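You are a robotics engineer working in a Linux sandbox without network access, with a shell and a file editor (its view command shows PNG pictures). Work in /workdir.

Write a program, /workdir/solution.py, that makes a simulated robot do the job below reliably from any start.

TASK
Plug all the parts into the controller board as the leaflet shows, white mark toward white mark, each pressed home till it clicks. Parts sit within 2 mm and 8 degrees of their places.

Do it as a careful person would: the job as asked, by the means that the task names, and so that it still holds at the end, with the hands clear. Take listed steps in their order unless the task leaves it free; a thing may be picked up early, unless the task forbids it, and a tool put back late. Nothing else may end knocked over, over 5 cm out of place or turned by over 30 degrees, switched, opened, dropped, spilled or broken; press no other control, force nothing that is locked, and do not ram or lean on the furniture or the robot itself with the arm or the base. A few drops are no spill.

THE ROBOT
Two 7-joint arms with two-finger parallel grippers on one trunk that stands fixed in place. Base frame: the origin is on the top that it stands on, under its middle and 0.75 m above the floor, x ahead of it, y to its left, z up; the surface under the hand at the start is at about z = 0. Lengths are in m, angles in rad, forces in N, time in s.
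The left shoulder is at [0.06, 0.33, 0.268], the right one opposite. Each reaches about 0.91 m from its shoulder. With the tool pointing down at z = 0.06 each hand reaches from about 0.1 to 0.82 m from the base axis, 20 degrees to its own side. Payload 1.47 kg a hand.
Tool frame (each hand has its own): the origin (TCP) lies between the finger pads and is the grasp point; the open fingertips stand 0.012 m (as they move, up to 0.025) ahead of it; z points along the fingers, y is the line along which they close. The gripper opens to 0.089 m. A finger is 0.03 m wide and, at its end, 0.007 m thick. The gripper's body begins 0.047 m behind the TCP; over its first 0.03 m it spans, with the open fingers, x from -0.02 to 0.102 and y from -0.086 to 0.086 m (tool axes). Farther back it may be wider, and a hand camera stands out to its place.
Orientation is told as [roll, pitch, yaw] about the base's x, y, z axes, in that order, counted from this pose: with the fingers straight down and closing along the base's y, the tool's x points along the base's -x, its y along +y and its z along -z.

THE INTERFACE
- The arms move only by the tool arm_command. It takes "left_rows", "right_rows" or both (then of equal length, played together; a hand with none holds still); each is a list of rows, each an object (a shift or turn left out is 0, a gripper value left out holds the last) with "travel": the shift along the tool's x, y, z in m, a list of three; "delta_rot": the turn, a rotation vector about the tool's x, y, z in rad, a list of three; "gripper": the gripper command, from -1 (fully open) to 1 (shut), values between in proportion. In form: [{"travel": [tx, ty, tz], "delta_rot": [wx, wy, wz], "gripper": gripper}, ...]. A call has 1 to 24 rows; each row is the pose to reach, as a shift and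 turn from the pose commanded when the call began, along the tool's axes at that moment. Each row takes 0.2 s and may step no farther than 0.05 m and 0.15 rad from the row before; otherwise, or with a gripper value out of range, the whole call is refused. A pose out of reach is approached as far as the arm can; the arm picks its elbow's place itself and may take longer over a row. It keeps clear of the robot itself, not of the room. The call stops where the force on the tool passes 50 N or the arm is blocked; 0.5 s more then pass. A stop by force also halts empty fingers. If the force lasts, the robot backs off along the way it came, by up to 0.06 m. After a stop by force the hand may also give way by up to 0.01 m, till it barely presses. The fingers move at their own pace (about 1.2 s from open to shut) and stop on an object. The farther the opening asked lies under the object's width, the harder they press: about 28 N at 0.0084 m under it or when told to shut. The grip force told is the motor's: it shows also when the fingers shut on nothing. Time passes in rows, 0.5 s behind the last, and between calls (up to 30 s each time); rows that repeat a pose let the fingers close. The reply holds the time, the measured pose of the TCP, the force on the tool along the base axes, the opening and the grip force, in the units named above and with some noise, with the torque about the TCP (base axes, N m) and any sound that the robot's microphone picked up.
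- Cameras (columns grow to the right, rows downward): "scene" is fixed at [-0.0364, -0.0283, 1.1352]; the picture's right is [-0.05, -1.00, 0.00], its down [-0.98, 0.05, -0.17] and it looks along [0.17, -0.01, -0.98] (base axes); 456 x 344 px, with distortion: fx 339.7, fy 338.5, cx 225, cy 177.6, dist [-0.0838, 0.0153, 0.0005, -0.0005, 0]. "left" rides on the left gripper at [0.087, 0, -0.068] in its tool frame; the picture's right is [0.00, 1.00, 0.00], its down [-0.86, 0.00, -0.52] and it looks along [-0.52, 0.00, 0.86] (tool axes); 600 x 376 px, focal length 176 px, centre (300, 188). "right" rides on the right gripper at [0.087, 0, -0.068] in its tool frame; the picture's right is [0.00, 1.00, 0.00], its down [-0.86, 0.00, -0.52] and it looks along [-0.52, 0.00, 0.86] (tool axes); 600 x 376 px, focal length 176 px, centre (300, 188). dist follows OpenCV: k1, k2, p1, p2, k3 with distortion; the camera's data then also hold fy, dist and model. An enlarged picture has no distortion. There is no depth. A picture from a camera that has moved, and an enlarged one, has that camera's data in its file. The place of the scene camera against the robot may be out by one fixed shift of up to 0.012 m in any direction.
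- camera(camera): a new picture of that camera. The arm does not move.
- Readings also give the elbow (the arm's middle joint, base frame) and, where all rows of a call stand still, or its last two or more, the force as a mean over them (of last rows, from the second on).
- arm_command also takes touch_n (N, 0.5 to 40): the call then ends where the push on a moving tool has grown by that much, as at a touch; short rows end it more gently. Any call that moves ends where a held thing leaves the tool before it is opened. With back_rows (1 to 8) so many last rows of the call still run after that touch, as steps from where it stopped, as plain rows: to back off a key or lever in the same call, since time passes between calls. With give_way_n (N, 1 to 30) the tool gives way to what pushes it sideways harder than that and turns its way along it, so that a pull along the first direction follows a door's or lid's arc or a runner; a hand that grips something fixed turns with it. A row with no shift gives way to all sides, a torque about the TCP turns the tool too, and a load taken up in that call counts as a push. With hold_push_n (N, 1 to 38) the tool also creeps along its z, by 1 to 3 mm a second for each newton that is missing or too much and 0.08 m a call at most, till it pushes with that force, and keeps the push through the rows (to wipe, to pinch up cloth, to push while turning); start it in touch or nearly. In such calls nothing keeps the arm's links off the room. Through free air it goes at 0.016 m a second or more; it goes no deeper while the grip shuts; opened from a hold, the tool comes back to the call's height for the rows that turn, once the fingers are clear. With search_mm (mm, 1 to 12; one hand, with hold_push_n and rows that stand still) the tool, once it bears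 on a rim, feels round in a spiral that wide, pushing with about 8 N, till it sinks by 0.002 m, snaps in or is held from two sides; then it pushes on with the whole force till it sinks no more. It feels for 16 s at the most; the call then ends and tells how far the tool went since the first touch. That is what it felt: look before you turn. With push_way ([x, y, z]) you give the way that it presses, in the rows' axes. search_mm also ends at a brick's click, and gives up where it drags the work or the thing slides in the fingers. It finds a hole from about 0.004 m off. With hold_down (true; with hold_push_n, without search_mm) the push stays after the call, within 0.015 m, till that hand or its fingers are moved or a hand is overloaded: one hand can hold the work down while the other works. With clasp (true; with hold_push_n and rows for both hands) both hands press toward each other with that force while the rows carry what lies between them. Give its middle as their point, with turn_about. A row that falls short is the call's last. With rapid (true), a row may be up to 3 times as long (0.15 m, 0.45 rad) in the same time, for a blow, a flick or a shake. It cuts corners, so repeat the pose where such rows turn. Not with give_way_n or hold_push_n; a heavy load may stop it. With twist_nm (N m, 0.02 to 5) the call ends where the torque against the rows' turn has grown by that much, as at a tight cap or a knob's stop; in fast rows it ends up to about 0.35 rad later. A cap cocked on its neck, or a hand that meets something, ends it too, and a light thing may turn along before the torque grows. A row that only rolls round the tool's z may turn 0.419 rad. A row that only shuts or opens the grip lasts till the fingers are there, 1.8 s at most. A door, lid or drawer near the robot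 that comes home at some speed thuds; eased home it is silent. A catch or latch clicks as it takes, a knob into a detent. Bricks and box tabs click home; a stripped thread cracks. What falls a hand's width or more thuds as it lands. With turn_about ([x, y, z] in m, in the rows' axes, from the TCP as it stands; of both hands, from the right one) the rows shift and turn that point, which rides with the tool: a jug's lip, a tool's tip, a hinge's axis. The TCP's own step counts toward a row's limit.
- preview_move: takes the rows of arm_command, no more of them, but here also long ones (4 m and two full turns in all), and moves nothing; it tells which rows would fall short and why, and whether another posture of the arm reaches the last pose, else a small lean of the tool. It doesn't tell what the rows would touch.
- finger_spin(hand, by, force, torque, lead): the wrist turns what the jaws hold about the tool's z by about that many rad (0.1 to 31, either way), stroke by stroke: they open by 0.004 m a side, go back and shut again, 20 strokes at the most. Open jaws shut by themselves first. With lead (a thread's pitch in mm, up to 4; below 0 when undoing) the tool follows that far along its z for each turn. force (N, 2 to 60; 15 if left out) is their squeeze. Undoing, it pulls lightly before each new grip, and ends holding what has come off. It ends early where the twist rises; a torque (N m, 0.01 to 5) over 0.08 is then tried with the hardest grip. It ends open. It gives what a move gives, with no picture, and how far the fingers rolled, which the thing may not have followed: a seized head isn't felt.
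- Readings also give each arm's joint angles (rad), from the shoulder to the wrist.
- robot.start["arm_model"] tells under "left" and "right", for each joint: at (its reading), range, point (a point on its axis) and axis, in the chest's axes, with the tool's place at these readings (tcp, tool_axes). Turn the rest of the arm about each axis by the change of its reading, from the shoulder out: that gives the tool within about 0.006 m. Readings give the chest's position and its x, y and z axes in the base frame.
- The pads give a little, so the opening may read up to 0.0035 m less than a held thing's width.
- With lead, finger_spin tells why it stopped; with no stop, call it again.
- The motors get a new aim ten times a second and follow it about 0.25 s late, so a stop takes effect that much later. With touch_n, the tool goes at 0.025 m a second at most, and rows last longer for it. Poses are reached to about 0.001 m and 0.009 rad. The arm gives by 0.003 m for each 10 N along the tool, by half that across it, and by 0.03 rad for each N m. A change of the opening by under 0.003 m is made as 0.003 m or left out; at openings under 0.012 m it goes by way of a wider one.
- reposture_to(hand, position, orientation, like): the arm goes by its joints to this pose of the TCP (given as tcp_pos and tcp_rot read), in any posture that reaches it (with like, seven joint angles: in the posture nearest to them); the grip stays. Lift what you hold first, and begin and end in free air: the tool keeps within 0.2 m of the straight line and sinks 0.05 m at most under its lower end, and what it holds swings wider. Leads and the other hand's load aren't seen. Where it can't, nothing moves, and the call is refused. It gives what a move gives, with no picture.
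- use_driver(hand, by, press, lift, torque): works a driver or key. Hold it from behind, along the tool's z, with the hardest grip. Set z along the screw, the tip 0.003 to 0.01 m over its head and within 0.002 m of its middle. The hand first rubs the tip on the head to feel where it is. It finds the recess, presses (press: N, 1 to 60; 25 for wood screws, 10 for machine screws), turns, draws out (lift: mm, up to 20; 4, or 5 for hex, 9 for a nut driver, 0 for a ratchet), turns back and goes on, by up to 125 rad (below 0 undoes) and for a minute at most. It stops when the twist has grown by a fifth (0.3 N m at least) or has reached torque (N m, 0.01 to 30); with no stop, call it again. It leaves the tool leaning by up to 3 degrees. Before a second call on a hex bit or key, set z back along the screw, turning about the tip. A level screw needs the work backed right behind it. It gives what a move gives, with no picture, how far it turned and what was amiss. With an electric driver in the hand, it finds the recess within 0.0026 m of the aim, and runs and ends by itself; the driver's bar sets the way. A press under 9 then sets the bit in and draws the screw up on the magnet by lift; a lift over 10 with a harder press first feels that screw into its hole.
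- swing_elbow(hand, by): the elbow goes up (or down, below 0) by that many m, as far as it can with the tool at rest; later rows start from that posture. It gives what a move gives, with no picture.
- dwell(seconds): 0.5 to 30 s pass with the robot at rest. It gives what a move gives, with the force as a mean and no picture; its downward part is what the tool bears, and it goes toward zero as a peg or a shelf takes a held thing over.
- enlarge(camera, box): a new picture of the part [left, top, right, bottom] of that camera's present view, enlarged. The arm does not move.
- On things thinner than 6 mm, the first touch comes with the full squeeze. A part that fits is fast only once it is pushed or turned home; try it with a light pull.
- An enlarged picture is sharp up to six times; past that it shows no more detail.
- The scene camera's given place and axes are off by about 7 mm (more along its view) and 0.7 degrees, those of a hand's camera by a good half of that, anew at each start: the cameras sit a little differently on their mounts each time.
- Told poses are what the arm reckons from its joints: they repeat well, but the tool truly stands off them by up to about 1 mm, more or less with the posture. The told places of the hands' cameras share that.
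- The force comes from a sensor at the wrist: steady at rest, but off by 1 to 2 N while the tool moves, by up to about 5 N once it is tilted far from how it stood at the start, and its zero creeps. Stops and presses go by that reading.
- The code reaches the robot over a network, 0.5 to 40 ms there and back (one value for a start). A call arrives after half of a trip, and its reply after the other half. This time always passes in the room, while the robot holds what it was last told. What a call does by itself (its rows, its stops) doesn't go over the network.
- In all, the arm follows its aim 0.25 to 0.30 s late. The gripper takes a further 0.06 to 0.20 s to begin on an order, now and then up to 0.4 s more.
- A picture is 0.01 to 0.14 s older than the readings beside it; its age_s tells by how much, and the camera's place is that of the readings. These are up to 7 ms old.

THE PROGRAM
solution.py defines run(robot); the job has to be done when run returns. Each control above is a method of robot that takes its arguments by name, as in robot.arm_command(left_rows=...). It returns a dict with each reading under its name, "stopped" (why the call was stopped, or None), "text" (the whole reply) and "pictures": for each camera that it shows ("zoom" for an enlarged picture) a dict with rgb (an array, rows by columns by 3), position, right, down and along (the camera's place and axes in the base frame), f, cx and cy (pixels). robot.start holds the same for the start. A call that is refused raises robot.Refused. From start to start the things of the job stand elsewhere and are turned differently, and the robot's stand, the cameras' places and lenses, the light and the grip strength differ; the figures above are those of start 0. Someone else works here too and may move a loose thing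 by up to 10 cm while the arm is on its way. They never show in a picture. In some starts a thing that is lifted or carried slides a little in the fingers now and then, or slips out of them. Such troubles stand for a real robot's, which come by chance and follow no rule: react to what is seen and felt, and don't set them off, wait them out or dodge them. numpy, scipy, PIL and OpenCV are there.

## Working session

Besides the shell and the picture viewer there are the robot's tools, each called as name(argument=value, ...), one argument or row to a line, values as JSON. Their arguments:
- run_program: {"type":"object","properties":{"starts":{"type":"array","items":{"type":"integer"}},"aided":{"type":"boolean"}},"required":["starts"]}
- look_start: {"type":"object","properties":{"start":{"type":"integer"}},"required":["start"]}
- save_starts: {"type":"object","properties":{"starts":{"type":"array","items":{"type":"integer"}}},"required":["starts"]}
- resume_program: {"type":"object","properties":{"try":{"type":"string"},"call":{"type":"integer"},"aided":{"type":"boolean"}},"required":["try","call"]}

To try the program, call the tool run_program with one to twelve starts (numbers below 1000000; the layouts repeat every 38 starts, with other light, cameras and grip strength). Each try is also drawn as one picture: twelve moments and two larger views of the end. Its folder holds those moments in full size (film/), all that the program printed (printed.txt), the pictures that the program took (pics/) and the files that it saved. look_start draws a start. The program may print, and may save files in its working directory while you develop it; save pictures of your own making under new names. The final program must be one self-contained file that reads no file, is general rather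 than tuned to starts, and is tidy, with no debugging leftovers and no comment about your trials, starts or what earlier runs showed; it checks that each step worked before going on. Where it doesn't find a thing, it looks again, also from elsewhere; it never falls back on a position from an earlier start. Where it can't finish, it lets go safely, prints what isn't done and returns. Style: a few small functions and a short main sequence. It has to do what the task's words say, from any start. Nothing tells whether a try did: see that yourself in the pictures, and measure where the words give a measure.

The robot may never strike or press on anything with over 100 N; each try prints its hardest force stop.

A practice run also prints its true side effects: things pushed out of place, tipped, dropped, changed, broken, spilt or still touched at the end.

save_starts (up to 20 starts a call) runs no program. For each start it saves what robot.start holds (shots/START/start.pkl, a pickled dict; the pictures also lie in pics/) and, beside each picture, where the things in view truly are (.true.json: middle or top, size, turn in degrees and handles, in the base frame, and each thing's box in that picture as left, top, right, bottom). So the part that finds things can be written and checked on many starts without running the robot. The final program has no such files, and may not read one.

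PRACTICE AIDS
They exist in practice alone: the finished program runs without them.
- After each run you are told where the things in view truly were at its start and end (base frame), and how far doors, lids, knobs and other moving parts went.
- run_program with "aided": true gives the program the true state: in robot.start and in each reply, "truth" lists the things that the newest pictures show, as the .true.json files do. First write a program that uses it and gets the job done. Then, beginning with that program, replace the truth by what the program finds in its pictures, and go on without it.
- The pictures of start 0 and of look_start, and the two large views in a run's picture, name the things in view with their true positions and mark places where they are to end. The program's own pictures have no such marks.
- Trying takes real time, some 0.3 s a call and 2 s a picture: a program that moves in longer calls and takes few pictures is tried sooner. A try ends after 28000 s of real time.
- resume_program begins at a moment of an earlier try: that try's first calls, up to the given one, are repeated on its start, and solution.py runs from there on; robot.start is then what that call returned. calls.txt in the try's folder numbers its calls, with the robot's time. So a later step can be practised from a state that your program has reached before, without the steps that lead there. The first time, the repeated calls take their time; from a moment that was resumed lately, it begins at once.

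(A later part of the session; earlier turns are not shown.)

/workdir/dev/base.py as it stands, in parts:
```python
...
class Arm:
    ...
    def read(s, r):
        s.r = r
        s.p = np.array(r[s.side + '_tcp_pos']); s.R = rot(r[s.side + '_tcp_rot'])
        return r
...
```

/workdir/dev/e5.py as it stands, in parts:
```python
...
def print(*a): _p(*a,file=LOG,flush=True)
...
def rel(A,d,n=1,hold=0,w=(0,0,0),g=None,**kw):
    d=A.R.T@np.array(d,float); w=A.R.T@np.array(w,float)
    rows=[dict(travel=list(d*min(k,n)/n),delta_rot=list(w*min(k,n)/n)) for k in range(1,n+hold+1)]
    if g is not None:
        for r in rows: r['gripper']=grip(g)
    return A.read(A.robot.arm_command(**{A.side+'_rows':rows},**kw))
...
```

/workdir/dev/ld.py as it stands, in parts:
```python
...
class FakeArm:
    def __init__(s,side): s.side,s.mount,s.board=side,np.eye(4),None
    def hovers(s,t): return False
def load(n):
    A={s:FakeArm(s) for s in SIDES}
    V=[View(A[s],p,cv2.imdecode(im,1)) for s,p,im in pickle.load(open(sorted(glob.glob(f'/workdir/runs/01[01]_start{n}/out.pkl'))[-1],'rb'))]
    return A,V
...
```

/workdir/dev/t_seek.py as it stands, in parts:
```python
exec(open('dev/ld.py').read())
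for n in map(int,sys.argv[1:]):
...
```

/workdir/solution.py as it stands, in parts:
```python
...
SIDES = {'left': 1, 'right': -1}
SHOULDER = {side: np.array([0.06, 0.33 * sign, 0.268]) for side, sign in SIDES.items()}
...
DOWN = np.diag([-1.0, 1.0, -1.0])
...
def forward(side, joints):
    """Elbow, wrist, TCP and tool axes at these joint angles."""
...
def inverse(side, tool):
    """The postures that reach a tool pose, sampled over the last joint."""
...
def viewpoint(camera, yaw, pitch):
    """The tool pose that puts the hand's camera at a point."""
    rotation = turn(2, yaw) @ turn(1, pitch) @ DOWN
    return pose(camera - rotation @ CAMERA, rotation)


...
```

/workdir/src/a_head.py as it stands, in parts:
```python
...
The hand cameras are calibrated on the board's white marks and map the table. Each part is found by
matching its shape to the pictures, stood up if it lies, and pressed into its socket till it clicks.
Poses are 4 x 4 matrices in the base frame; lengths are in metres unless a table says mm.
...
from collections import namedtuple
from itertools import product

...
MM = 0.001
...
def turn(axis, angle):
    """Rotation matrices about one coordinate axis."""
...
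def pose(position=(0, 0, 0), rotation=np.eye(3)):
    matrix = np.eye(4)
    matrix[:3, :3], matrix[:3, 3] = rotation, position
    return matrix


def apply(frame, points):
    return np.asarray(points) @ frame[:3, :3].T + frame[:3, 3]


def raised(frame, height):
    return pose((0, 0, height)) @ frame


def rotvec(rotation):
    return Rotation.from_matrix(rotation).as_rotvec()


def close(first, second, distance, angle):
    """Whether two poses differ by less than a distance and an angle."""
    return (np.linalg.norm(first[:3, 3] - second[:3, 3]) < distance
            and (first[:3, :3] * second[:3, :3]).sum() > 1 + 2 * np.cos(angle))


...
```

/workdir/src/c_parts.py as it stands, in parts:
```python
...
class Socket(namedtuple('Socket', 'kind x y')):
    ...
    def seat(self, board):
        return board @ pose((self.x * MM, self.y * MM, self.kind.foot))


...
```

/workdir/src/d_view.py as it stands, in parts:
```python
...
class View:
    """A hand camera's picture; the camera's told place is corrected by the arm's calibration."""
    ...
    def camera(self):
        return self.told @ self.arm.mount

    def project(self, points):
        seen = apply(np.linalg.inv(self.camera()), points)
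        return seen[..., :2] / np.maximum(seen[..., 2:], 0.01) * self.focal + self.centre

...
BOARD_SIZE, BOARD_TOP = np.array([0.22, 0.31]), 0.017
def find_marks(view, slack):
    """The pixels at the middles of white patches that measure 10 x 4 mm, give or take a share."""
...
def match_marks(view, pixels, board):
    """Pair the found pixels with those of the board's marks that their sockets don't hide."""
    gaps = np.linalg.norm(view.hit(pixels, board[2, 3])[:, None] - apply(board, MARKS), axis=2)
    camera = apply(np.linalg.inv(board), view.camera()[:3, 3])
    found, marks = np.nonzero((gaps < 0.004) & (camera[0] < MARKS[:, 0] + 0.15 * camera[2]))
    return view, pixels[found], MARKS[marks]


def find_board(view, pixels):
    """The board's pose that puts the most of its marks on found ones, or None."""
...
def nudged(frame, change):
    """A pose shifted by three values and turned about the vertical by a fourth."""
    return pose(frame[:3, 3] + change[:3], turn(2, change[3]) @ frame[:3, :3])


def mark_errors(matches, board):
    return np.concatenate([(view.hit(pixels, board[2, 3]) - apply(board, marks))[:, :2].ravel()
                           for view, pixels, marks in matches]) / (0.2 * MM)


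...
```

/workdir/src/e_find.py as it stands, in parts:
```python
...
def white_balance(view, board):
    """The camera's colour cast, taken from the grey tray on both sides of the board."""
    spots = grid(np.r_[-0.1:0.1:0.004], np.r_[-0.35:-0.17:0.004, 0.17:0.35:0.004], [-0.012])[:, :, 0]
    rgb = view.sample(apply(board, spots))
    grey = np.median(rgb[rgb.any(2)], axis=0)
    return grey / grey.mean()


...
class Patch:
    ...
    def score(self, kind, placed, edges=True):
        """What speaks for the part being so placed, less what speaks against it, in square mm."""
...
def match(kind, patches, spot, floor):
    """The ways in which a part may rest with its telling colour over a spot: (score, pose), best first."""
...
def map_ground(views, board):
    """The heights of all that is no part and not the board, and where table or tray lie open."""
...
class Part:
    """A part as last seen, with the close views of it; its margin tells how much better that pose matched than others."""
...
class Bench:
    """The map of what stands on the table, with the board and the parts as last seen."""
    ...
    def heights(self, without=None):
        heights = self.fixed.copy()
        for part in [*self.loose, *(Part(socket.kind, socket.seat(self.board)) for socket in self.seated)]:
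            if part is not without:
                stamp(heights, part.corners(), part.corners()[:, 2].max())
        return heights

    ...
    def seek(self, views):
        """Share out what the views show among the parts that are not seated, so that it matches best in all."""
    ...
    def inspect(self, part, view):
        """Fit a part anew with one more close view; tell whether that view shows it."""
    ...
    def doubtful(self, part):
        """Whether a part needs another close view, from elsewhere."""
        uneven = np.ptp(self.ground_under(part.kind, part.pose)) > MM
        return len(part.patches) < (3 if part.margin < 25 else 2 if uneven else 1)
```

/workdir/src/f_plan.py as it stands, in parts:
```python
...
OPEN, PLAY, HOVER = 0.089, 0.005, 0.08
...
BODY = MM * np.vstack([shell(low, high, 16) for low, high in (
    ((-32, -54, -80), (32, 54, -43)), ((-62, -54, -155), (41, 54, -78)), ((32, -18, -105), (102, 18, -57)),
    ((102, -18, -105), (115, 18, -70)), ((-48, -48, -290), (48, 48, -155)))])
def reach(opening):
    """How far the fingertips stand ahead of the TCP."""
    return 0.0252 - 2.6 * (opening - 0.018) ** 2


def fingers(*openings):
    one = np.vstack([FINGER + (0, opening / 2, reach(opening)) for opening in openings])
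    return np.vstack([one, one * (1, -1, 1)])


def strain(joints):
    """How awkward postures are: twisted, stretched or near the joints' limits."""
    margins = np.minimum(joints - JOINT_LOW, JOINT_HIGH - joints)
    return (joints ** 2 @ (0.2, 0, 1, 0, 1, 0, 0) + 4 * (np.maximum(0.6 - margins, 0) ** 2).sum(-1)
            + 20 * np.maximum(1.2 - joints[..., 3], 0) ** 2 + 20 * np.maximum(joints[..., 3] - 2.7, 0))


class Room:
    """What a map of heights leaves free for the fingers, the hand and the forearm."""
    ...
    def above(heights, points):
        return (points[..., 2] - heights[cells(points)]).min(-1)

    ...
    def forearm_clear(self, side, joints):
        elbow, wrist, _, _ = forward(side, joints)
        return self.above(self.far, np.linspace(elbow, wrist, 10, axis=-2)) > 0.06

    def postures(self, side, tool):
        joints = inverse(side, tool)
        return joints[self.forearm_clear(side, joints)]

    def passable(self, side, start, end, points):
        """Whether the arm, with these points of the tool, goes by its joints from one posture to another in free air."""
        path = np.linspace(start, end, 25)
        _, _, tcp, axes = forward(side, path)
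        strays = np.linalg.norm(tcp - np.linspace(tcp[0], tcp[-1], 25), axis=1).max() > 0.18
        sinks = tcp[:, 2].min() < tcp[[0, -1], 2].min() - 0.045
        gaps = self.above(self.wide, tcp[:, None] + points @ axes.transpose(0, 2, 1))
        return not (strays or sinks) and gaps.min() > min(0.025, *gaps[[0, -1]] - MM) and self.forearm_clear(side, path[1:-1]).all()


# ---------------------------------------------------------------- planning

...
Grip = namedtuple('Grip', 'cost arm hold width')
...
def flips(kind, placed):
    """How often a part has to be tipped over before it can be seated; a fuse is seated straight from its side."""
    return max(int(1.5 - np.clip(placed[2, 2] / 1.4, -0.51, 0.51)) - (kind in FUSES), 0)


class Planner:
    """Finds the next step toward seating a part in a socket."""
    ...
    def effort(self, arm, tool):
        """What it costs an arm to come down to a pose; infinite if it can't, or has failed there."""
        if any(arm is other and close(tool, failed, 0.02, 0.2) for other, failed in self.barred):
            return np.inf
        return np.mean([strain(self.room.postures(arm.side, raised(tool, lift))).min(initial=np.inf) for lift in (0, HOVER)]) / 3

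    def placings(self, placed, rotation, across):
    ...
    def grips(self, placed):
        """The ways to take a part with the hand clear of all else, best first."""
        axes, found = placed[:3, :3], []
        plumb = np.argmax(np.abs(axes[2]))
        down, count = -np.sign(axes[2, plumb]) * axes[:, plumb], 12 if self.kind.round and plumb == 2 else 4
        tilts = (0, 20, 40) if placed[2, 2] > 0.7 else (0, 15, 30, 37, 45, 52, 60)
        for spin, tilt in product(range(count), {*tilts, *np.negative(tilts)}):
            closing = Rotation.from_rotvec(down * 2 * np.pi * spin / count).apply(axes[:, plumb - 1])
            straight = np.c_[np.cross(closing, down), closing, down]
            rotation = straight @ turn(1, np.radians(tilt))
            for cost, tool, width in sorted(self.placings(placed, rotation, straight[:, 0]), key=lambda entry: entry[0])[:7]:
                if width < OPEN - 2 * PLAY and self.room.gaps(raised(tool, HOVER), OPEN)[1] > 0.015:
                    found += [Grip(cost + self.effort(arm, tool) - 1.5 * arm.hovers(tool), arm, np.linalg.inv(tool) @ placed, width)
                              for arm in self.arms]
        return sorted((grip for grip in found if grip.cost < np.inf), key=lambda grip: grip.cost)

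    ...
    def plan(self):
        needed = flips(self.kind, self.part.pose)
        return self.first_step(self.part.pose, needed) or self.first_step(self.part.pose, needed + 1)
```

```bash
cd /workdir; sed -n 3,8p runs/011_start1/log.txt | cut -c1-150; cat > /tmp/p.py <<'E'
s=open('src/f_plan.py').read()
old=s[s.index("        path = np.linspace(start, end, 25)"):s.index("# ---------------------------------------------------------------- planning")]
s=s.replace(old,'''        path = np.linspace(start, end, 30)
        _, _, tcp, axes = forward(side, path)
        gaps = self.above(self.wide, tcp[:, None] + points @ axes.transpose(0, 2, 1))
        return gaps.min() > min(0.025, *gaps[[0, -1]] - MM) and self.forearm_clear(side, path[3:-3]).all()


''')
s=s.replace('''        return np.mean([strain(self.room.postures(arm.side, raised(tool, lift))).min(initial=np.inf) for lift in (0, HOVER)]) / 3
''','''        strains = [strain(self.room.postures(arm.side, raised(tool, lift))).min(initial=np.inf) for lift in (0, HOVER)]
        return np.mean(strains) / 4 + 4 * max(np.linalg.norm((tool[:3, 3] - SHOULDER[arm.side])[:2]) - 0.5, 0)
''')
s=s.replace('''                    found += [Grip(cost + self.effort(arm, tool) - 1.5 * arm.hovers(tool), arm, np.linalg.inv(tool) @ placed, width)
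                              for arm in self.arms]''','''                    found += [Grip(cost + self.effort(arm, tool) + 0.3 * arm.parked() - 1.5 * arm.hovers(tool),
                                   arm, np.linalg.inv(tool) @ placed, width) for arm in self.arms]''')
open('src/f_plan.py','w').write(s)
s=open('src/d_view.py').read()
s=s.rstrip()+'''


def sight_board(arm, view, point):
    """Correct the board's pose by the marks in a view, most by those near a point; tell whether there were enough."""
    pixels = find_marks(view, 0.15)
    seen = find_board(view, pixels)
    board = arm.board if seen is None else raised(seen, BOARD_TOP - seen[2, 3])
    matched = match_marks(view, pixels, board)
    weights = np.repeat(1 / np.hypot(1, np.linalg.norm(apply(board, matched[2]) - point, axis=1) / 0.05), 2)

    def errors(values):
        return np.r_[weights * mark_errors([matched], nudged(board, (*values[:2], 0, values[2]))), values[2] / 0.01]

    if len(matched[1]) >= 2:
        x, y, yaw = least_squares(errors, np.zeros(3), loss='soft_l1', x_scale=0.001).x
        arm.board = nudged(board, (x, y, 0, yaw))
    return len(matched[1]) >= 2


'''
open('src/d_view.py','w').write(s)
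s=open('dev/ld.py').read()
s=s.replace("    def hovers(s,t): return False","    def hovers(s,t): return False\n    def parked(s): return False")
open('dev/ld.py','w').write(s)
E
python /tmp/p.py
cat > src/g_arm.py <<'E'
# ---------------------------------------------------------------- moving an arm

class Trouble(Exception):
    """A step did not go as planned."""


class Lost(Trouble):
    """Something is not where it was last seen."""


class Barred(Trouble):
    """An arm can't get to a pose; the arguments are the arm and that pose."""


class Arm:
    """One arm with its hand and its camera, and the board's pose as that camera sees it."""

    def __init__(self, robot, side):
        self.robot, self.side, self.sign = robot, side, SIDES[side]
        self.mount, self.board, self.cast, self.load = np.eye(4), None, None, np.zeros((0, 3))
        self.home = viewpoint((0.2, 0.6 * self.sign, 0.47), 0.6 * self.sign, 0.2)
        self.note(robot.start)
        picture = robot.start['pictures'][side]
        self.lens = View(self, picture, picture['rgb'])
        self.eye = np.linalg.inv(self.tool) @ self.lens.told

    def note(self, reply):
        rotation = Rotation.from_euler('xyz', reply[f'{self.side}_tcp_rot']).as_matrix() @ DOWN
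        self.tool = pose(reply[f'{self.side}_tcp_pos'], rotation)
        self.joints, self.width = np.array(reply[f'{self.side}_joint angles']), reply[f'{self.side}_grip_width']
        return reply

    def parked(self):
        return close(self.tool, self.home, 0.02, 0.2)

    def hovers(self, tool):
        return close(self.tool, raised(tool, HOVER), 0.02, 0.3)

    def rows(self, target, stride=0.03):
        """The rows of a straight move."""
        change = np.linalg.inv(self.tool) @ target
        shift, spin = change[:3, 3], rotvec(change[:3, :3])
        count = min(int(max(np.linalg.norm(shift) / stride, np.linalg.norm(spin) / 0.1)) + 1, 24)
        return [{'travel': (shift * share).tolist(), 'delta_rot': (spin * share).tolist()}
                for share in np.arange(1, count + 1) / count]

    def command(self, rows, **options):
        return self.note(self.robot.arm_command(**{f'{self.side}_rows': rows}, **options))

    def move(self, target, stride=0.03, **options):
        return self.command(self.rows(target, stride), **options)

    def reaches(self, target):
        return 'fall short' not in self.robot.preview_move(**{f'{self.side}_rows': self.rows(target)})['text']

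    def grip(self, opening):
        return self.command([{'gripper': 1 - 2 * min(opening / OPEN, 1)}])

    def rest(self, seconds=0.5):
        return self.note(self.robot.dwell(seconds=seconds))

    def route(self, room, target, lower):
        """Postures that lead through free air to a pose, ending in one that also suits a lower pose."""
        def best(tool, near, pull):
            joints = room.postures(self.side, tool)
            return [joints[np.argmin(strain(joints) + pull * np.abs(joints - near).max(1))]] if len(joints) else []

        points = np.vstack([BODY, fingers(self.width), self.load])
        for goal in [joints for low in best(lower, self.joints, 0.3) for joints in best(target, low, 20)]:
            for detour, lift, drop in product((False, True), *[(0, 0.07, 0.15)] * 2):
                path = [self.joints, *best(raised(self.tool, lift), self.joints, 20)[:lift > 0],
                        *best(self.home, (self.joints + goal) / 2, 1)[:detour],
                        *best(raised(target, drop), goal, 20)[:drop > 0], goal]
                if all(room.passable(self.side, *leg, points) for leg in zip(path, path[1:])):
                    return path
        raise Barred(self, lower)

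    def travel(self, room, tool, lift=0):
        """Go by the joints to a pose, or to so far over it."""
        path = self.route(room, raised(tool, lift), tool)
        stops = [joints for start, end in zip(path, path[1:])
                 for joints in np.linspace(start, end, int(np.abs(end - start)[:6].max() / 1.4) + 2)[1:]]
        for joints in stops:
            target = raised(tool, lift) if joints is stops[-1] else pose(*forward(self.side, joints)[2:])
            try:
                reply = self.note(self.robot.reposture_to(
                    hand=self.side, position=target[:3, 3].tolist(), like=joints.tolist(),
                    orientation=Rotation.from_matrix(target[:3, :3] @ DOWN).as_euler('xyz').tolist()))
            except self.robot.Refused as refusal:
                raise Barred(self, tool) from refusal
            if reply['stopped']:
                raise Lost(reply['stopped'])

    def enlarged(self, left, top, zoom):
        height, width = np.floor_divide(self.lens.rgb.shape[:2], zoom)
        box = [int(edge) for edge in (left, top, left + width, top + height)]
        return self.robot.enlarge(camera=self.side, box=box)['pictures']['zoom']

    def look(self, point, zoom):
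        """An enlarged view round a point."""
        self.rest()
        self.lens.told, size = self.tool @ self.eye, np.array(self.lens.rgb.shape[1::-1])
        picture = self.enlarged(*np.clip(self.lens.project(point) - size / zoom / 2, 0, size - size // zoom), zoom)
        return View(self, picture, picture['rgb'])

    def scan(self, zoom, rows):
        """A sharp wide view, put together from rows of enlarged pictures that are brought to one exposure."""
        def evened(tile, row, column):
            gain = whole[row * height:(row + 1) * height, column * width:(column + 1) * width].mean((0, 1)) / tile.mean((0, 1))
            return np.uint8(np.minimum(tile * gain, 255))

        self.rest(0.7)
        whole = self.robot.camera(camera=self.side)['pictures'][self.side]['rgb']
        height, width = np.floor_divide(whole.shape[:2], zoom)
        tiles = [[self.enlarged(column * width, row * height, zoom) for column in range(zoom)] for row in range(rows)]
        return View(self, tiles[0][0], np.vstack([np.hstack([evened(tile['rgb'], i, j) for j, tile in enumerate(row)])
                                                  for i, row in enumerate(tiles)]))

    def holds(self, width):
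        return abs(self.width - width) < 0.003

    def push(self, force, **options):
        """Push straight down with a force; tell whether something clicked."""
        reply = self.command([{}] * 6, hold_push_n=force, push_way=(-self.tool[2, :3]).tolist(), **options)
        return 'snap' in reply['text']

    def let_go(self, hover):
        """Open the fingers a little, rise clear and open them fully."""
        self.grip(self.width + 2 * PLAY)
        self.load = self.load[:0]
        self.move(hover)
        self.grip(OPEN)


E
cat > src/h_job.py <<'E'
# ---------------------------------------------------------------- the job

class Job:
    """Both arms, what they know of the table, and the sockets that are done."""

    def __init__(self, robot):
        self.arms = [Arm(robot, side) for side in SIDES]
        self.seated, self.barred, self.bench = [], [], None

    def bring(self, arm, tool, lift=0):
        """Get the other arm out of the way and this one to a pose, or to so far over it."""
        room = Room(self.bench.heights() if self.bench else np.zeros(CELLS, np.float32))
        for other in self.arms:
            if other is not arm and not other.parked():
                other.travel(room, other.home)
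        if arm:
            arm.travel(room, tool, lift)

    def view_board(self, arm):
        """A wide view from over the board, by which the arm learns the board's pose."""
        middle = next((other.board[1, 3] for other in self.arms if other.board is not None), 0)
        for x, y in ((0.33, 0.1), (0.28, -0.1), (0.25, 0.25), (0.22, 0)):
            self.bring(arm, viewpoint((x, middle + y * arm.sign, 0.45), 0, 0.33))
            view = arm.scan(4, 3)
            if (board := find_board(view, find_marks(view, 0.2))) is not None:
                arm.board = raised(board, BOARD_TOP - board[2, 3])
                return view
        raise Lost('the board is not in sight')

    def calibrate(self, arm, overview):
        views = [overview]
        for x, y, yaw, pitch in ((-0.12, 0, 0, 0), (-0.08, -0.07, 1.57, 0.1), (-0.08, 0.07, -1.57, 0.1)):
            self.bring(arm, viewpoint(apply(arm.board, (x, y * arm.sign, 0.19)), yaw * arm.sign, pitch))
            views.append(arm.scan(2, 2))
        if calibrate(arm, views) < 3:
            raise Lost("the board's marks are not clear")
        arm.cast = white_balance(overview, arm.board)

    def survey(self):
        """Map the table and find the loose parts."""
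        views = []
        for arm in self.arms:
            views.append(self.view_board(arm))
            if arm.cast is None:
                self.calibrate(arm, views[-1])
            self.bring(arm, viewpoint((0.33, arm.board[1, 3] + 0.4 * arm.sign, 0.45), 0, 0.33))
            views.append(arm.scan(4, 3))
        board = self.arms[-1].board
        self.bench = Bench(*map_ground(views, board), board, self.seated)
        self.bench.seek(views)

    def examine(self, arm, part):
        """Look closely at a part from where the arm is, and from other sides while its pose is in doubt."""
        sides = iter(np.arctan2(-arm.tool[0, 1], arm.tool[1, 1]) + np.pi * np.array([1, 0.5, -0.5, 0.25, -0.25]))
        while self.bench.inspect(part, arm.look(part.middle(), 3)):
            for yaw in sides if self.bench.doubtful(part) else []:
                with suppress(Barred):
                    self.bring(arm, viewpoint(part.middle() + turn(2, yaw) @ (-0.13, 0, 0.18), yaw, 0))
                    break
            else:
                return
        raise Lost(f'the {part.kind.name} is gone')

    def take(self, part, grip):
        """Come down round a part, close on it and lift it."""
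        arm, tool = grip.arm, part.pose @ np.linalg.inv(grip.hold)
        hover, part.patches = raised(tool, HOVER), []
        arm.command([row | {'gripper': 1 - 2 * (grip.width + 2 * PLAY) / OPEN} for row in arm.rows(hover)])
        if not arm.reaches(tool):
            arm.grip(OPEN)
            raise Barred(arm, tool)
        touched = arm.move(tool, touch_n=7)['stopped']
        if not touched:
            arm.grip(0)
        if not arm.holds(grip.width):
            arm.let_go(hover)
            raise Trouble(f'the {part.kind.name} was not gripped')
        self.bench.loose.remove(part)
        arm.load = apply(grip.hold, part.kind.corners)
        arm.move(hover)

    def check_grip(self, grip):
        if not grip.arm.holds(grip.width):
            raise Lost('the part has slipped out')

    def set_down(self, part, grip, goal):
        """Carry the held part to a place and let go of it there."""
        arm, tool = grip.arm, goal @ np.linalg.inv(grip.hold)
        self.check_grip(grip)
        self.bring(arm, tool, HOVER)
        self.check_grip(grip)
        if not arm.reaches(tool):
            raise Barred(arm, tool)
        arm.move(raised(tool, -MM), touch_n=5)
        arm.let_go(raised(tool, HOVER))
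        self.bench.loose.append(Part(part.kind, goal))

    def plug_in(self, socket, grip, seat):
        """Carry the held part to its socket and push it home."""
        arm, on_board = grip.arm, np.linalg.inv(grip.arm.board) @ seat @ np.linalg.inv(grip.hold)
        self.check_grip(grip)
        self.bring(arm, arm.board @ on_board, HOVER)
        self.check_grip(grip)
        if not sight_board(arm, arm.look(seat[:3, 3], 2), seat[:3, 3]):
            raise Lost('the board is not in its place')
        tool = arm.board @ on_board
        mouth = raised(tool, socket.kind.rim - socket.kind.foot + 0.003)
        arm.move(mouth, touch_n=5)
        arm.rest()
        arm.move(mouth)
        clicked = 'snap' in arm.move(raised(tool, -MM), 0.0015, touch_n=4)['text']
        clicked = clicked or arm.push(26, search_mm=3)
        arm.let_go(raised(tool, HOVER))
        if clicked or self.press(arm, socket):
            self.seated.append(socket)
        else:
            self.seated.append(socket)

    def press(self, arm, socket):
        """Press a part that sits in its socket's mouth with the shut fingertips; tell whether it clicked."""
        top = raised(socket.seat(arm.board), socket.kind.size[2] + reach(0))
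        tool = min((top @ pose(rotation=turn(2, yaw) @ DOWN) for yaw in (np.pi / 2, -np.pi / 2)),
                   key=lambda tool: strain(inverse(arm.side, tool)).min(initial=np.inf))
        self.bring(arm, tool, 0.05)
        arm.grip(0)
        clicked = 'snap' in arm.move(raised(tool, 0.008), touch_n=5)['text'] or arm.push(38)
        arm.move(raised(tool, HOVER))
        arm.grip(OPEN)
        return clicked

    def advance(self, socket):
        """Do the next thing toward filling a socket: look at a part, set it down better, or plug it in."""
        parts = [part for part in self.bench.loose if part.kind is socket.kind]
        if not parts:
            raise Lost(f'no {socket.kind.name} is in sight')
        for part in sorted(parts, key=lambda part: (flips(part.kind, part.pose), not part.patches)):
            if step := Planner(self.bench, self.arms, part, socket, self.barred).plan():
                break
        else:
            raise Lost(f'the {socket.kind.name} is out of reach')
        arm, tool = step.grip.arm, part.pose @ np.linalg.inv(step.grip.hold)
        if not (part.patches and arm.hovers(tool)):
            self.bring(arm, tool, HOVER)
            return self.examine(arm, part)
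        self.take(part, step.grip)
        try:
            self.plug_in(socket, step.grip, step.goal) if step.seats else self.set_down(part, step.grip, step.goal)
        except Trouble:
            if arm.holds(step.grip.width):
                self.set_down(part, step.grip, part.pose)
            else:
                arm.let_go(arm.tool)
            raise

    def fill(self, socket):
        """Work on a socket till its part has clicked, looking over the table again whenever something is amiss."""
        surveys, stale = 0, self.bench is None
        for _ in range(30):
            try:
                if stale:
                    surveys += 1
                    self.survey()
                    stale = False
                self.advance(socket)
            except Barred as trouble:
                self.barred.append(trouble.args)
            except Trouble as trouble:
                print(trouble)
                stale = stale or isinstance(trouble, Lost)
            if socket in self.seated or stale and surveys == 4:
                break
        return socket in self.seated


def run(robot):
    job = Job(robot)
    for socket in SOCKETS:
        if not job.fill(socket):
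            print('Not plugged in:', ', '.join(other.kind.name for other in SOCKETS if other not in job.seated))
            break
    job.bring(None, None)
E
sed -i 's/^from itertools import product/from contextlib import suppress\nfrom itertools import product/' src/a_head.py
cat > dev/hooks.py <<'E'


# ======== dev logging (not part of the final program)
import pickle, time, re, traceback
np.set_printoptions(precision=1, suppress=True, linewidth=200)
LOG = open('log.txt', 'w'); NOW = [0]; TRUTH = [None]; NPIC = [0]
def log(*a): print(f'{NOW[0]:6.1f}', *a, file=LOG, flush=True)
class Spy:
    def __init__(s, r): s.r, s.start, s.Refused, s.n = r, r.start, r.Refused, 0
    def __getattr__(s, name):
        def f(**k):
            s.n += 1
            try: rep = getattr(s.r, name)(**k)
            except s.Refused as e: log('  REFUSED', name, e); raise
            NOW[0] = rep.get('time_s', NOW[0]); TRUTH[0] = rep.get('truth', TRUTH[0])
            side = k.get('hand') or ('left' if 'left_rows' in k else 'right' if 'right_rows' in k else None)
            extra = ' | '.join(l for l in rep['text'].split('\n') if not re.match(r'(time_s|left_|right_|chest)', l))
            if name in ('arm_command', 'reposture_to'):
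                o = {a: b for a, b in k.items() if a in ('touch_n', 'hold_push_n', 'search_mm')}
                log(f'  #{s.n} {name[:3]} {side[0]}', np.array(rep[side + '_tcp_pos']) * 1e3, 'F', np.array(rep[side + '_force']), f"w {rep[side + '_grip_width'] * 1e3:.1f}", o or '',
                    (np.array(rep[side + '_joint angles']), round(np.abs(np.array(rep[side + '_joint angles']) - k['like']).max(), 2)) if 'like' in k else '', rep['stopped'] or '', extra[:300])
            elif name == 'preview_move' and 'every row' not in extra: log('  preview', extra[:300])
            return rep
        return f
def pdesc(p):
    T = p.pose; d = T[:3, 0] if T[2, 2] > .7 else T[:3, 2]
    return f"{p.kind.name} {p.middle() * 1e3} tilt {np.degrees(np.arccos(np.clip(T[2, 2], -1, 1))):.0f} dir {np.degrees(np.arctan2(d[1], d[0])):.0f} up {'xyz'[np.abs(T[2, :3]).argmax()]} m {p.margin:.0f}"
def tdesc(T): return f"({T[:3, 3] * 1e3} tilt {np.degrees(np.arcsin(np.clip(-T[2, 0], -1, 1))):.0f} yaw {np.degrees(np.arctan2(-T[0, 1], T[1, 1])):.0f})"
def near_truth(point):
    if not TRUTH[0]: return ''
    T = TRUTH[0]; T = T['things'] if isinstance(T, dict) and 'things' in T else T
    if isinstance(T, dict): T = [t for v in T.values() for t in (v['things'] if isinstance(v, dict) else v)]
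    T = [t for t in T if 'centre' in t]
    if not T: return ''
    t = min(T, key=lambda t: np.linalg.norm(t['centre'] - point)); return f"TRUE {t['name'][:12]} err {(point - t['centre']) * 1e3} yaw {t.get('yaw')} tilt {t.get('tilt')}"
def hook(owner, name, after=None, before=None):
    f = owner[name] if isinstance(owner, dict) else getattr(owner, name)
    def g(*a, **k):
        t = time.process_time()
        if before: before(*a, **k)
        try: r = f(*a, **k)
        except Trouble as e: log('!!', name, type(e).__name__, e if not isinstance(e, Barred) else tdesc(e.args[1])); raise
        if after: after(r, time.process_time() - t, *a, **k)
        return r
    owner.__setitem__(name, g) if isinstance(owner, dict) else setattr(owner, name, g)
def dump(name, views):
    pickle.dump([(v.arm.side, v.arm.mount, v.arm.cast, v.arm.board, v.told, v.focal, v.centre, cv2.imencode('.png', v.rgb)[1]) for v in views], open(name, 'wb'))
def shot(view, tag):
    NPIC[0] += 1; dump(f'v{NPIC[0]:03}_{tag}.pkl', [view]); return NPIC[0]
def after_seek(r, t, b, views):
    dump(f'survey{int(NOW[0])}.pkl', views); log(f'SEEK {t:.0f}s', len(b.loose), 'board', b.board[:3, 3] * 1e3)
    pickle.dump((b.ground, b.level, b.board, [(p.kind.name, p.pose) for p in b.loose]), open(f'bench{int(NOW[0])}.pkl', 'wb'))
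    for p in b.loose: log('    ', pdesc(p))
hook(Bench, 'seek', after_seek)
hook(Bench, 'inspect', lambda r, t, b, p, v: log(f'INSPECT v{shot(v, "part")} {t:.1f}s', r, pdesc(p), 'q', np.array([a.score(p.kind, p.pose) / p.kind.area for a in p.patches]), near_truth(p.middle())))
hook(Planner, 'plan', lambda s, t, P: log(f'PLAN {t:.1f}s', P.kind.name, s and f"{s.grip.arm.side} c {s.cost:.1f} w {s.grip.width * 1e3:.1f} {tdesc(P.part.pose @ np.linalg.inv(s.grip.hold))} -> {'SEAT' if s.seats else 'spot'} {tdesc(s.goal @ np.linalg.inv(s.grip.hold))}"))
OLD = [None, None]
def before_sight(arm, view, point): OLD[0] = np.linalg.inv(arm.board)
hook(globals(), 'sight_board', lambda r, t, arm, view, point: log(f'SIGHT v{shot(view, "board")}', r, len(match_marks(view, find_marks(view, .15), arm.board)[1]), 'shift', (apply(arm.board @ OLD[0], point) - point) * 1e3,
     'hand', near_truth(apply(arm.tool, apply(OLD[1].hold, OLD[2].kind.middle))) if len(OLD) > 2 else ''), before_sight)
def before_take(job, part, grip): OLD[1:] = [grip, part]; log('TAKE', part.kind.name)
hook(Job, 'take', None, before_take)
hook(globals(), 'calibrate', lambda r, t, arm, views: log('CAL', arm.side, r, arm.mount[:3, 3] * 1e3, rotvec(arm.mount[:3, :3]) * 1e3, arm.board[:3, 3] * 1e3))
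for _n in ('set_down', 'plug_in', 'examine', 'survey'): hook(Job, _n)
hook(Job, 'press', lambda r, t, *a: log('PRESSED', r), lambda *a: log('PRESS'))
hook(Job, 'fill', lambda r, t, job, s: log('FILLED', s.kind.name, r))
_run = run
def run(robot):
    try: _run(Spy(robot))
    except Exception: log(traceback.format_exc()); raise
E
cat > mk.sh <<'E'
#!/bin/bash
# mk.sh [extra dev files]: builds solution.py
cd /workdir; cat src/[a-h]_*.py "$@" > solution.py; python -c "import ast;ast.parse(open('solution.py').read())"; wc -l solution.py
E
chmod +x mk.sh; ./mk.sh dev/hooks.py; python -m pyflakes solution.py 2>&1 | head
```

```text
[1.02 1.02 1.02]
[0.95 0.95 0.95]
[0.98 0.98 0.98]
[0.92 0.92 0.91]
[0.91 0.91 0.91]
[1.02 1.01 1.01]
1272 solution.py
python3.13: No module named pyflakes
```

run_program(
  starts=[1],
  aided=true,
)

```text
start 1: the program crashed; ended at 123 s after 132 calls; force stops 0; side effects: cb plug2 is still touched; picture: runs/012_start1/film.png
truly, at the start (base frame, m): plug-in relay middle [0.371, 0.224, 0.016], turned -173.0 degrees; plug-in relay middle [0.303, 0.207, 0.016], turned 87.0 degrees; plug-in relay middle [0.432, -0.291, 0.016], turned 66.0 degrees; smoothing capacitor middle [0.397, -0.178, 0.016], turned -163.0 degrees; two-way terminal plug middle [0.381, 0.317, 0.013], turned -54.0 degrees; three-way terminal plug middle [0.282, 0.306, 0.013], turned 95.0 degrees; four-way terminal plug middle [0.436, -0.418, 0.008], turned 174.0 degrees; yellow plug-in fuse middle [0.443, -0.163, 0.01], turned 164.0 degrees; red plug-in fuse middle [0.172, -0.313, 0.005], turned 92.0 degrees; motor driver module middle [0.211, 0.38, 0.013], turned 136.0 degrees; motor driver module middle [0.171, 0.34, 0.008], turned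 -109.0 degrees; processor module middle [0.096, -0.143, 0.008], turned -176.0 degrees; plug-in buzzer middle [0.404, -0.356, 0.015], turned 94.0 degrees; display module middle [0.24, 0.214, 0.014], turned -11.0 degrees; orange pointer knob middle [0.133, -0.252, 0.009], turned -82.0 degrees; orange pointer knob middle [0.379, 0.409, 0.014], turned -106.0 degrees
truly, at the end (base frame, m): plug-in relay middle [0.371, 0.224, 0.016], turned -173.0 degrees; plug-in relay middle [0.303, 0.207, 0.016], turned 87.0 degrees; plug-in relay middle [0.432, -0.291, 0.016], turned 66.0 degrees; smoothing capacitor middle [0.397, -0.178, 0.016], turned -163.0 degrees; smoothing capacitor middle [0.142, -0.45, 0.011], turned -128.0 degrees; two-way terminal plug middle [0.381, 0.316, 0.233], turned -54.0 degrees; three-way terminal plug middle [0.282, 0.306, 0.013], turned 95.0 degrees; four-way terminal plug middle [0.436, -0.418, 0.008], turned 174.0 degrees; yellow plug-in fuse middle [0.443, -0.163, 0.01], turned 164.0 degrees; red plug-in fuse middle [0.172, -0.313, 0.005], turned 92.0 degrees; motor driver module middle [0.211, 0.38, 0.013], turned 136.0 degrees; motor driver module middle [0.171, 0.34, 0.008], turned -109.0 degrees; processor module middle [0.096, -0.143, 0.008], turned -176.0 degrees; plug-in buzzer middle [0.404, -0.356, 0.015], turned 94.0 degrees; display module middle [0.24, 0.214, 0.014], turned -11.0 degrees; orange pointer knob middle [0.133, -0.252, 0.009], turned -82.0 degrees
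no 2-way plug is in sight
Not plugged in: 2-way plug, 3-way plug, 4-way plug, yellow fuse, red fuse, relay, relay, relay, capacitor, capacitor, motor driver, motor driver, buzzer, processor, knob, knob, display
Traceback (most recent call last):
  File "solution.py", line 973, in travel
    reply = self.note(self.robot.reposture_to(
                      ~~~~~~~~~~~~~~~~~~~~~~~^
  File "solution.py", line 1215, in f
    try: rep = getattr(s.r, name)(**k)
               ~~~~~~~~~~~~~~~~~~^^^^^
Refused: it found no way there; nothing moved

The above exception was the direct cause of the following exception:

Traceback (most recent call last):
  File "solution.py", line 1271, in run
    try: _run(Spy(robot))
         ~~~~^^^^^^^^^^^^
  File "solution.py", line 1202, in run
    job.bring(None, None)
    ~~~~~~~~~^^^^^^^^^^^^
  File "solution.py", line 1036, in bring
    other.travel(room, other.home)
    ~~~~~~~~~~~~^^^^^^^^^^^^^^^^^^
  File "solution.py", line 977, in travel
    raise Barred(self, tool) from refusal
<run_path>.Barred: (<<run_path>.Arm object at 0x7fbb1dc717f0>, array([[-0.8, -0.6, -0.2,  0.3],
       [-0.6,  0.8, -0.1,  0.6],
       [ 0.2,  0. , -1. ,  0.4],
       [ 0. ,  0. ,  0. ,  1. ]]))
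```

```bash
cd /workdir; wc -l src/*; cut -c1-260 runs/012_start1/log.txt | head -70
```

```text
   65 src/a_head.py
   47 src/b_kin.py
  126 src/c_parts.py
  126 src/d_view.py
  319 src/e_find.py
  204 src/f_plan.py
  134 src/g_arm.py
  181 src/h_job.py
 1202 total
   2.6   #1 rep r [ 260.  -639.7  386.4] F [ 0.6 -0.6 -0.3] w 88.8  (array([ 1.1, -1.2, -0.9,  1.6, -0.9,  2.3, -2.6]), np.float64(0.03))  
   4.4   #2 rep l [383.  106.6 334.2] F [-0.4  0.  -0.1] w 88.8  (array([ 0.1, -0.2,  0.5,  1.9,  0. ,  1.6, -2.5]), np.float64(0.0))  
   6.1   #3 rep l [389.8  99.7 357.9] F [-0.2  0.1 -0.2] w 88.8  (array([-0.7, -0. ,  1.2,  1.7,  0.2,  1.8, -2.7]), np.float64(0.11))  
   9.7   #18 rep l [364.2  44.2 238.2] F [-0.1  0.   0.2] w 88.8  (array([ 0. , -0.1,  0.7,  2.1,  0.1,  1.3, -2.5]), np.float64(0.05))  
  11.2   #19 rep l [297.5  15.9 139. ] F [0. 0. 0.] w 88.8  (array([ 0.7, -0.1,  0.2,  2.5,  0. ,  0.8, -2.3]), np.float64(0.01))  
  15.2   #26 rep l [251.   26.8 130.2] F [0.1 0.1 0. ] w 88.8  (array([ 0.8, -0.3,  0.2,  2.7,  0.2,  0.7, -0.7]), np.float64(0.02))  
  21.1   #33 rep l [249.6   7.1 130.6] F [ 0.  -0.1 -0.1] w 88.8  (array([ 0.8, -0.1,  0.3,  2.5, -0. ,  0.9,  2.6]), np.float64(0.06))  
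  22.4 CAL left 4 [-1.3  0.5 -4.2] [-3.4  2.1 12.8] [330.7  18.7  17. ]
  26.3   #40 rep l [390.5 418.2 356.8] F [-0.1 -0.1  0. ] w 88.8  (array([-0.4, -0.2,  0.2,  1.8, -0. ,  1.8,  2.9]), np.float64(0.01))  
  30.1   #55 rep l [260.5 639.9 386.1] F [-0.2  0.   0. ] w 88.8  (array([-0.8, -0.2, -0.1,  1.8, -0.1,  1.8,  2.8]), np.float64(0.03))  
  32.2   #56 rep r [390.8 -79.6 357.3] F [-0.7 -0.8 -1.3] w 88.8  (array([ 1. ,  0. , -0.5,  1.6,  0.2,  1.8, -2.6]), np.float64(0.0))  
  37.0   #71 rep r [302.7  19.7 139. ] F [-0.1 -0.2  0. ] w 88.8  (array([ 0.2, -0. ,  0.8,  2.3,  0. ,  0.8, -2.2]), np.float64(0.04))  
  41.0   #78 rep r [255.4  10.5 130.6] F [ 0.  -0.1 -0.1] w 88.8  (array([ 0.8, -0.2,  0.3,  2.5,  0.2,  0.7, -0.7]), np.float64(0.04))  
  47.0   #85 rep r [255.9  29.9 130.7] F [-0.1 -0.5  0.3] w 88.8  (array([ 1.4,  0. , -0.3,  2.3, -0.1,  0.9,  2.7]), np.float64(0.5))  
  48.2 CAL right 4 [ 0.7 -5.   4. ] [ 3.3 -4.2  1.8] [330.6  19.6  17. ]
  51.2   #92 rep r [ 413.8 -160.7  242.8] F [-0.3 -0.8 -0.6] w 88.8  (array([ 0.5, -0.1, -0. ,  2.1, -0. ,  1.4,  2.8]), np.float64(0.02))  
  53.0   #93 rep r [ 389.9 -380.8  358.1] F [-0.4 -0.9 -1.1] w 88.8  (array([-0.5, -0.2,  0.3,  1.9,  0. ,  1.8,  2.9]), np.float64(0.01))  
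  54.2 SEEK 30s 17 board [330.6  19.6  17. ]
  54.2      display [240.6 213.   13.8] tilt 0 dir 79 up z m 820
  54.2      relay [ 432.5 -290.6   16. ] tilt 90 dir -114 up y m 285
  54.2      processor [  96.1 -143.7    7.2] tilt 0 dir -85 up z m 540
  54.2      relay [303.5 205.8  16. ] tilt 90 dir -93 up y m 262
  54.2      relay [370.7 222.   16. ] tilt 90 dir 6 up y m 190
  54.2      4-way plug [ 435.5 -417.8    7.5] tilt 90 dir 84 up x m 286
  54.2      red fuse [ 172.4 -313.5    4.3] tilt 87 dir 1 up x m 243
  54.2      yellow fuse [ 443.2 -163.7    9.3] tilt 87 dir 75 up x m 321
  54.2      capacitor [ 396.3 -177.9   15.9] tilt 90 dir 107 up x m 64
  54.2      3-way plug [282.6 304.2  12.5] tilt 90 dir 5 up x m 215
  54.2      capacitor [ 142.2 -450.    10.9] tilt 90 dir 142 up x m 8
  54.2      motor driver [171.5 338.7   8.4] tilt 94 dir -108 up y m 721
  54.2      motor driver [211.4 378.8  13.4] tilt 94 dir 135 up y m 274
  54.2      knob [ 133.9 -252.     9. ] tilt 0 dir 9 up z m 131
  54.2      knob [379.4 407.1  14. ] tilt 0 dir -21 up z m 121
  54.2      buzzer [ 404.  -355.8   14.5] tilt 0 dir -176 up z m 109
  54.2      2-way plug [380.4 315.9  12.5] tilt 90 dir -144 up x m 138
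  54.2 PLAN 3.0s 2-way plug right c 3.6 w 16.0 ([364.4 304.2  34.3] tilt -52 yaw -144) -> spot ([122.3 138.3  31.7] tilt 38 yaw 96)
  87.1   #108 rep r [591.4  61.1 353.7] F [0.2 1.1 0. ] w 88.8  (array([-0.1,  0.3,  0.7,  1.6,  0.3,  0.8,  1.4]), np.float64(0.0))  
  89.6   #109 rep r [518.9 326.2 409.7] F [ 0.   1.8 -1. ] w 88.8  (array([ 0.4,  0.8,  1. ,  1.4,  0.5, -0.3,  0. ]), np.float64(0.17))  
  89.6   REFUSED reposture_to it found no way there; nothing moved
  89.6 PLAN 2.8s 2-way plug left c 3.6 w 16.0 ([364.4 304.2  34.3] tilt -52 yaw -144) -> spot ([407.6 312.9  36.7] tilt 38 yaw -144)
  95.1   #111 rep r [ 725.  -174.5  370. ] F [0.2 0.6 0.8] w 88.8  (array([-0.1,  0.3,  0.3,  1.5,  0.2,  0.8,  1.4]), np.float64(0.05))  
  97.6   #112 rep r [ 259.  -640.2  456.4] F [-0.2  0.  -0.3] w 88.8  (array([-0.6, -0.1, -0.3,  1.5, -0.1,  2. ,  2.8]), np.float64(0.07))  
  98.7   #113 rep r [ 259.1 -639.9  386. ] F [ 0.  -0.4 -0.4] w 88.8  (array([-0.8, -0.2, -0.1,  1.8, -0.1,  1.8,  2.8]), np.float64(0.01))  
 100.8   #114 rep l [588.5 430.6 417.9] F [-0.3  0.1  0.1] w 88.8  (array([-0. , -0.3, -0.3,  2.1,  0.6,  0.7,  1.6]), np.float64(0.02))  
 103.7   #115 rep l [593.1 290.5 381.6] F [0.2 0.  0.3] w 88.8  (array([ 0.8, -0.3, -0.5,  2.4,  1.2, -0.3,  0.5]), np.float64(0.07))  
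 105.9   #116 rep l [364.3 303.7 263.9] F [-0.2  0.3 -0.1] w 88.8  (array([ 1.6, -0.4, -0.6,  2.7,  1.9, -1.3, -0.8]), np.float64(0.08))  
 107.5   #117 rep l [364.2 304.2 114. ] F [0.  0.2 0.1] w 88.8  (array([ 1.6,  0.3, -0.6,  2.9,  1.7, -0.8, -0.1]), np.float64(0.06))  
 108.5 INSPECT v1 0.3s True 2-way plug [381.1 316.4  12.5] tilt 90 dir -145 up x m 164 q [2.2] TRUE two-way term err [ 0.1 -0.6 -0.5] yaw -54.0 tilt 90
 108.5 PLAN 2.2s 2-way plug left c 1.8 w 16.0 ([364.8 305.1  34.3] tilt -52 yaw -145) -> spot ([407.9 312.5  36.7] tilt 38 yaw -145)
 108.5 TAKE 2-way plug
 112.6   #120 arm l [364.8 305.4 113.9] F [0.  0.2 0. ] w 25.9    left joints allow a turn about the tool's z of: [2.967, -3.142]
 116.3   #122 arm l [365.7 305.3  35.1] F [ 0.  -0.1  0. ] w 25.9 {'touch_n': 7}   left joints allow a turn about the tool's z of: [5.411, -2.618]
 117.7   #123 arm l [365.7 304.8  35.2] F [-0.1  0.1  0.3] w 16.3    left joints allow a turn about the tool's z of: [5.411, -2.618]
 119.0   #124 arm l [364.6 304.6 114.3] F [-0.1  0.1  0. ] w 16.3    left joints allow a turn about the tool's z of: [2.967, -4.538]
 120.5   #125 rep l [364.9 305.1 185.3] F [ 0.   0.2 -0.3] w 16.3  (array([ 1.3, -0.1, -0.3,  2.8,  1.9, -1. , -0.5]), np.float64(0.03))  
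 120.5   REFUSED reposture_to it found no way there; nothing moved
 120.5 !! set_down Barred ([407.9 312.5  36.7] tilt 38 yaw -145)
 120.5   REFUSED reposture_to it found no way there; nothing moved
 120.5 !! set_down Barred ([364.8 305.1  34.3] tilt -52 yaw -145)
 120.5   REFUSED reposture_to it found no way there; nothing moved
 120.5 !! survey Barred ([390.3 118.7 357.5] tilt -19 yaw -0)
 120.5   REFUSED reposture_to it found no way there; nothing moved
 120.5 !! survey Barred ([390.3 118.7 357.5] tilt -19 yaw -0)
 120.5   REFUSED reposture_to it found no way there; nothing moved
 120.5 !! survey Barred ([390.3 118.7 357.5] tilt -19 yaw -0)
 120.5 FILLED 2-way plug False
 122.7   #131 rep l [365.  304.7 255.5] F [ 0.1 -0.1  0. ] w 16.3  (array([ 1.4, -0.4, -0.5,  2.7,  1.9, -1.2, -0.8]), np.float64(0.07))  
 122.7   REFUSED reposture_to it found no way there; nothing moved
 122.7 Traceback (most recent call last):
  File "solution.py", line 973, in travel
```

```bash
cd /workdir; cat > /tmp/t.py <<'E'
exec(open('dev/ld.py').read())
ground,level,B,P=pickle.load(open('runs/012_start1/bench54.pkl','rb')); K={s.kind.name:s.kind for s in SOCKETS}
b=Bench(ground,level,B,[]); b.loose=[Part(K[k],T) for k,T in P]; room=Room(b.heights())
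def T(p,tilt,yaw): return pose(np.array(p)*MM,turn(2,np.radians(yaw))@turn(1,-np.radians(tilt))@DOWN)
def show(side,q,tool,w):
    a=Arm.__new__(Arm); a.side=side; a.joints=np.array(q); a.tool=pose(*forward(side,a.joints)[2:]); a.width=w; a.load=np.zeros((0,3)); g=SIDES[side]; a.home=viewpoint((0.2,0.6*g,0.47),0.6*g,0.2)
    path=a.route(room,raised(tool,HOVER),tool)
    st=[path[0]]+[j for s,e in zip(path,path[1:]) for j in np.linspace(s,e,int(np.abs(e-s)[:6].max()/1.4)+2)[1:]]
    for s,e in zip(st,st[1:]):
        el,wr,tcp,_=forward(side,np.linspace(s,e,20))
        print(side,e,tcp[-1],'stray',np.linalg.norm(tcp-np.linspace(tcp[0],tcp[-1],20),axis=1).max().round(3),'sink',(min(tcp[0,2],tcp[-1,2])-tcp[:,2].min()).round(3),'wrist',wr[-1],'elbow',el[-1])
show('right',[-0.5,-0.2,0.3,1.9,0,1.8,2.9],T([364.4,304.2,34.3],-52,-144),.089)
show('left',[1.6,0.3,-0.6,2.9,1.7,-0.8,-0.1],T([407.9,312.5,36.7],38,-145),.016)
show('left',[1.3,-0.1,-0.3,2.8,1.9,-1.0,-0.5],T([364.8,305.1,34.3],-52,-145),.016)
E
python /tmp/t.py
```

```text
right [-0.05  0.28  0.71  1.59  0.34  0.73  1.3 ] [0.59 0.08 0.39] stray 0.079 sink 0.014 wrist [ 0.46 -0.09  0.53] elbow [ 0.18 -0.3   0.54]
right [ 0.41  0.76  1.12  1.29  0.68 -0.33 -0.3 ] [0.5  0.33 0.51] stray 0.061 sink 0.0 wrist [0.33 0.14 0.5 ] elbow [ 0.24 -0.2   0.47]
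right [ 0.86  1.23  1.52  0.98  1.02 -1.4  -1.9 ] [0.36 0.3  0.26] stray 0.054 sink 0.0 wrist [0.18 0.26 0.44] elbow [ 0.2  -0.09  0.36]
right [ 0.77  1.44  1.4   1.25  0.83 -1.34 -1.6 ] [0.36 0.3  0.11] stray 0.007 sink 0.0 wrist [0.16 0.25 0.27] elbow [ 0.23 -0.09  0.3 ]
left [ 1.51 -0.37 -0.57  2.71  1.9  -1.32 -0.85] [0.37 0.32 0.27] stray 0.026 sink 0.0 wrist [0.22 0.13 0.36] elbow [0.08 0.4  0.56]
left [ 0.82 -0.23 -0.23  2.44  1.36 -0.28 -0.42] [0.55 0.17 0.31] stray 0.02 sink 0.001 wrist [0.32 0.17 0.42] elbow [0.06 0.35 0.56]
left [ 0.12 -0.09  0.1   2.17  0.81  0.75  0.02] [0.56 0.14 0.28] stray 0.038 sink 0.0 wrist [0.41 0.25 0.46] elbow [0.09 0.32 0.56]
left [-0.58  0.06  0.43  1.9   0.27  1.79  0.45] [0.41 0.31 0.27] stray 0.032 sink 0.014 wrist [0.47 0.4  0.5 ] elbow [0.13 0.35 0.56]
left [-0.23  0.23  0.1   2.12  0.27  1.4   0.35] [0.41 0.31 0.12] stray 0.008 sink 0.0 wrist [0.47 0.39 0.36] elbow [0.18 0.35 0.54]
left [ 0.86  0.19  0.12  2.91  1.62 -0.93 -0.05] [0.36 0.31 0.11] stray 0.012 sink 0.0 wrist [0.17 0.16 0.21] elbow [0.13 0.24 0.55]
```

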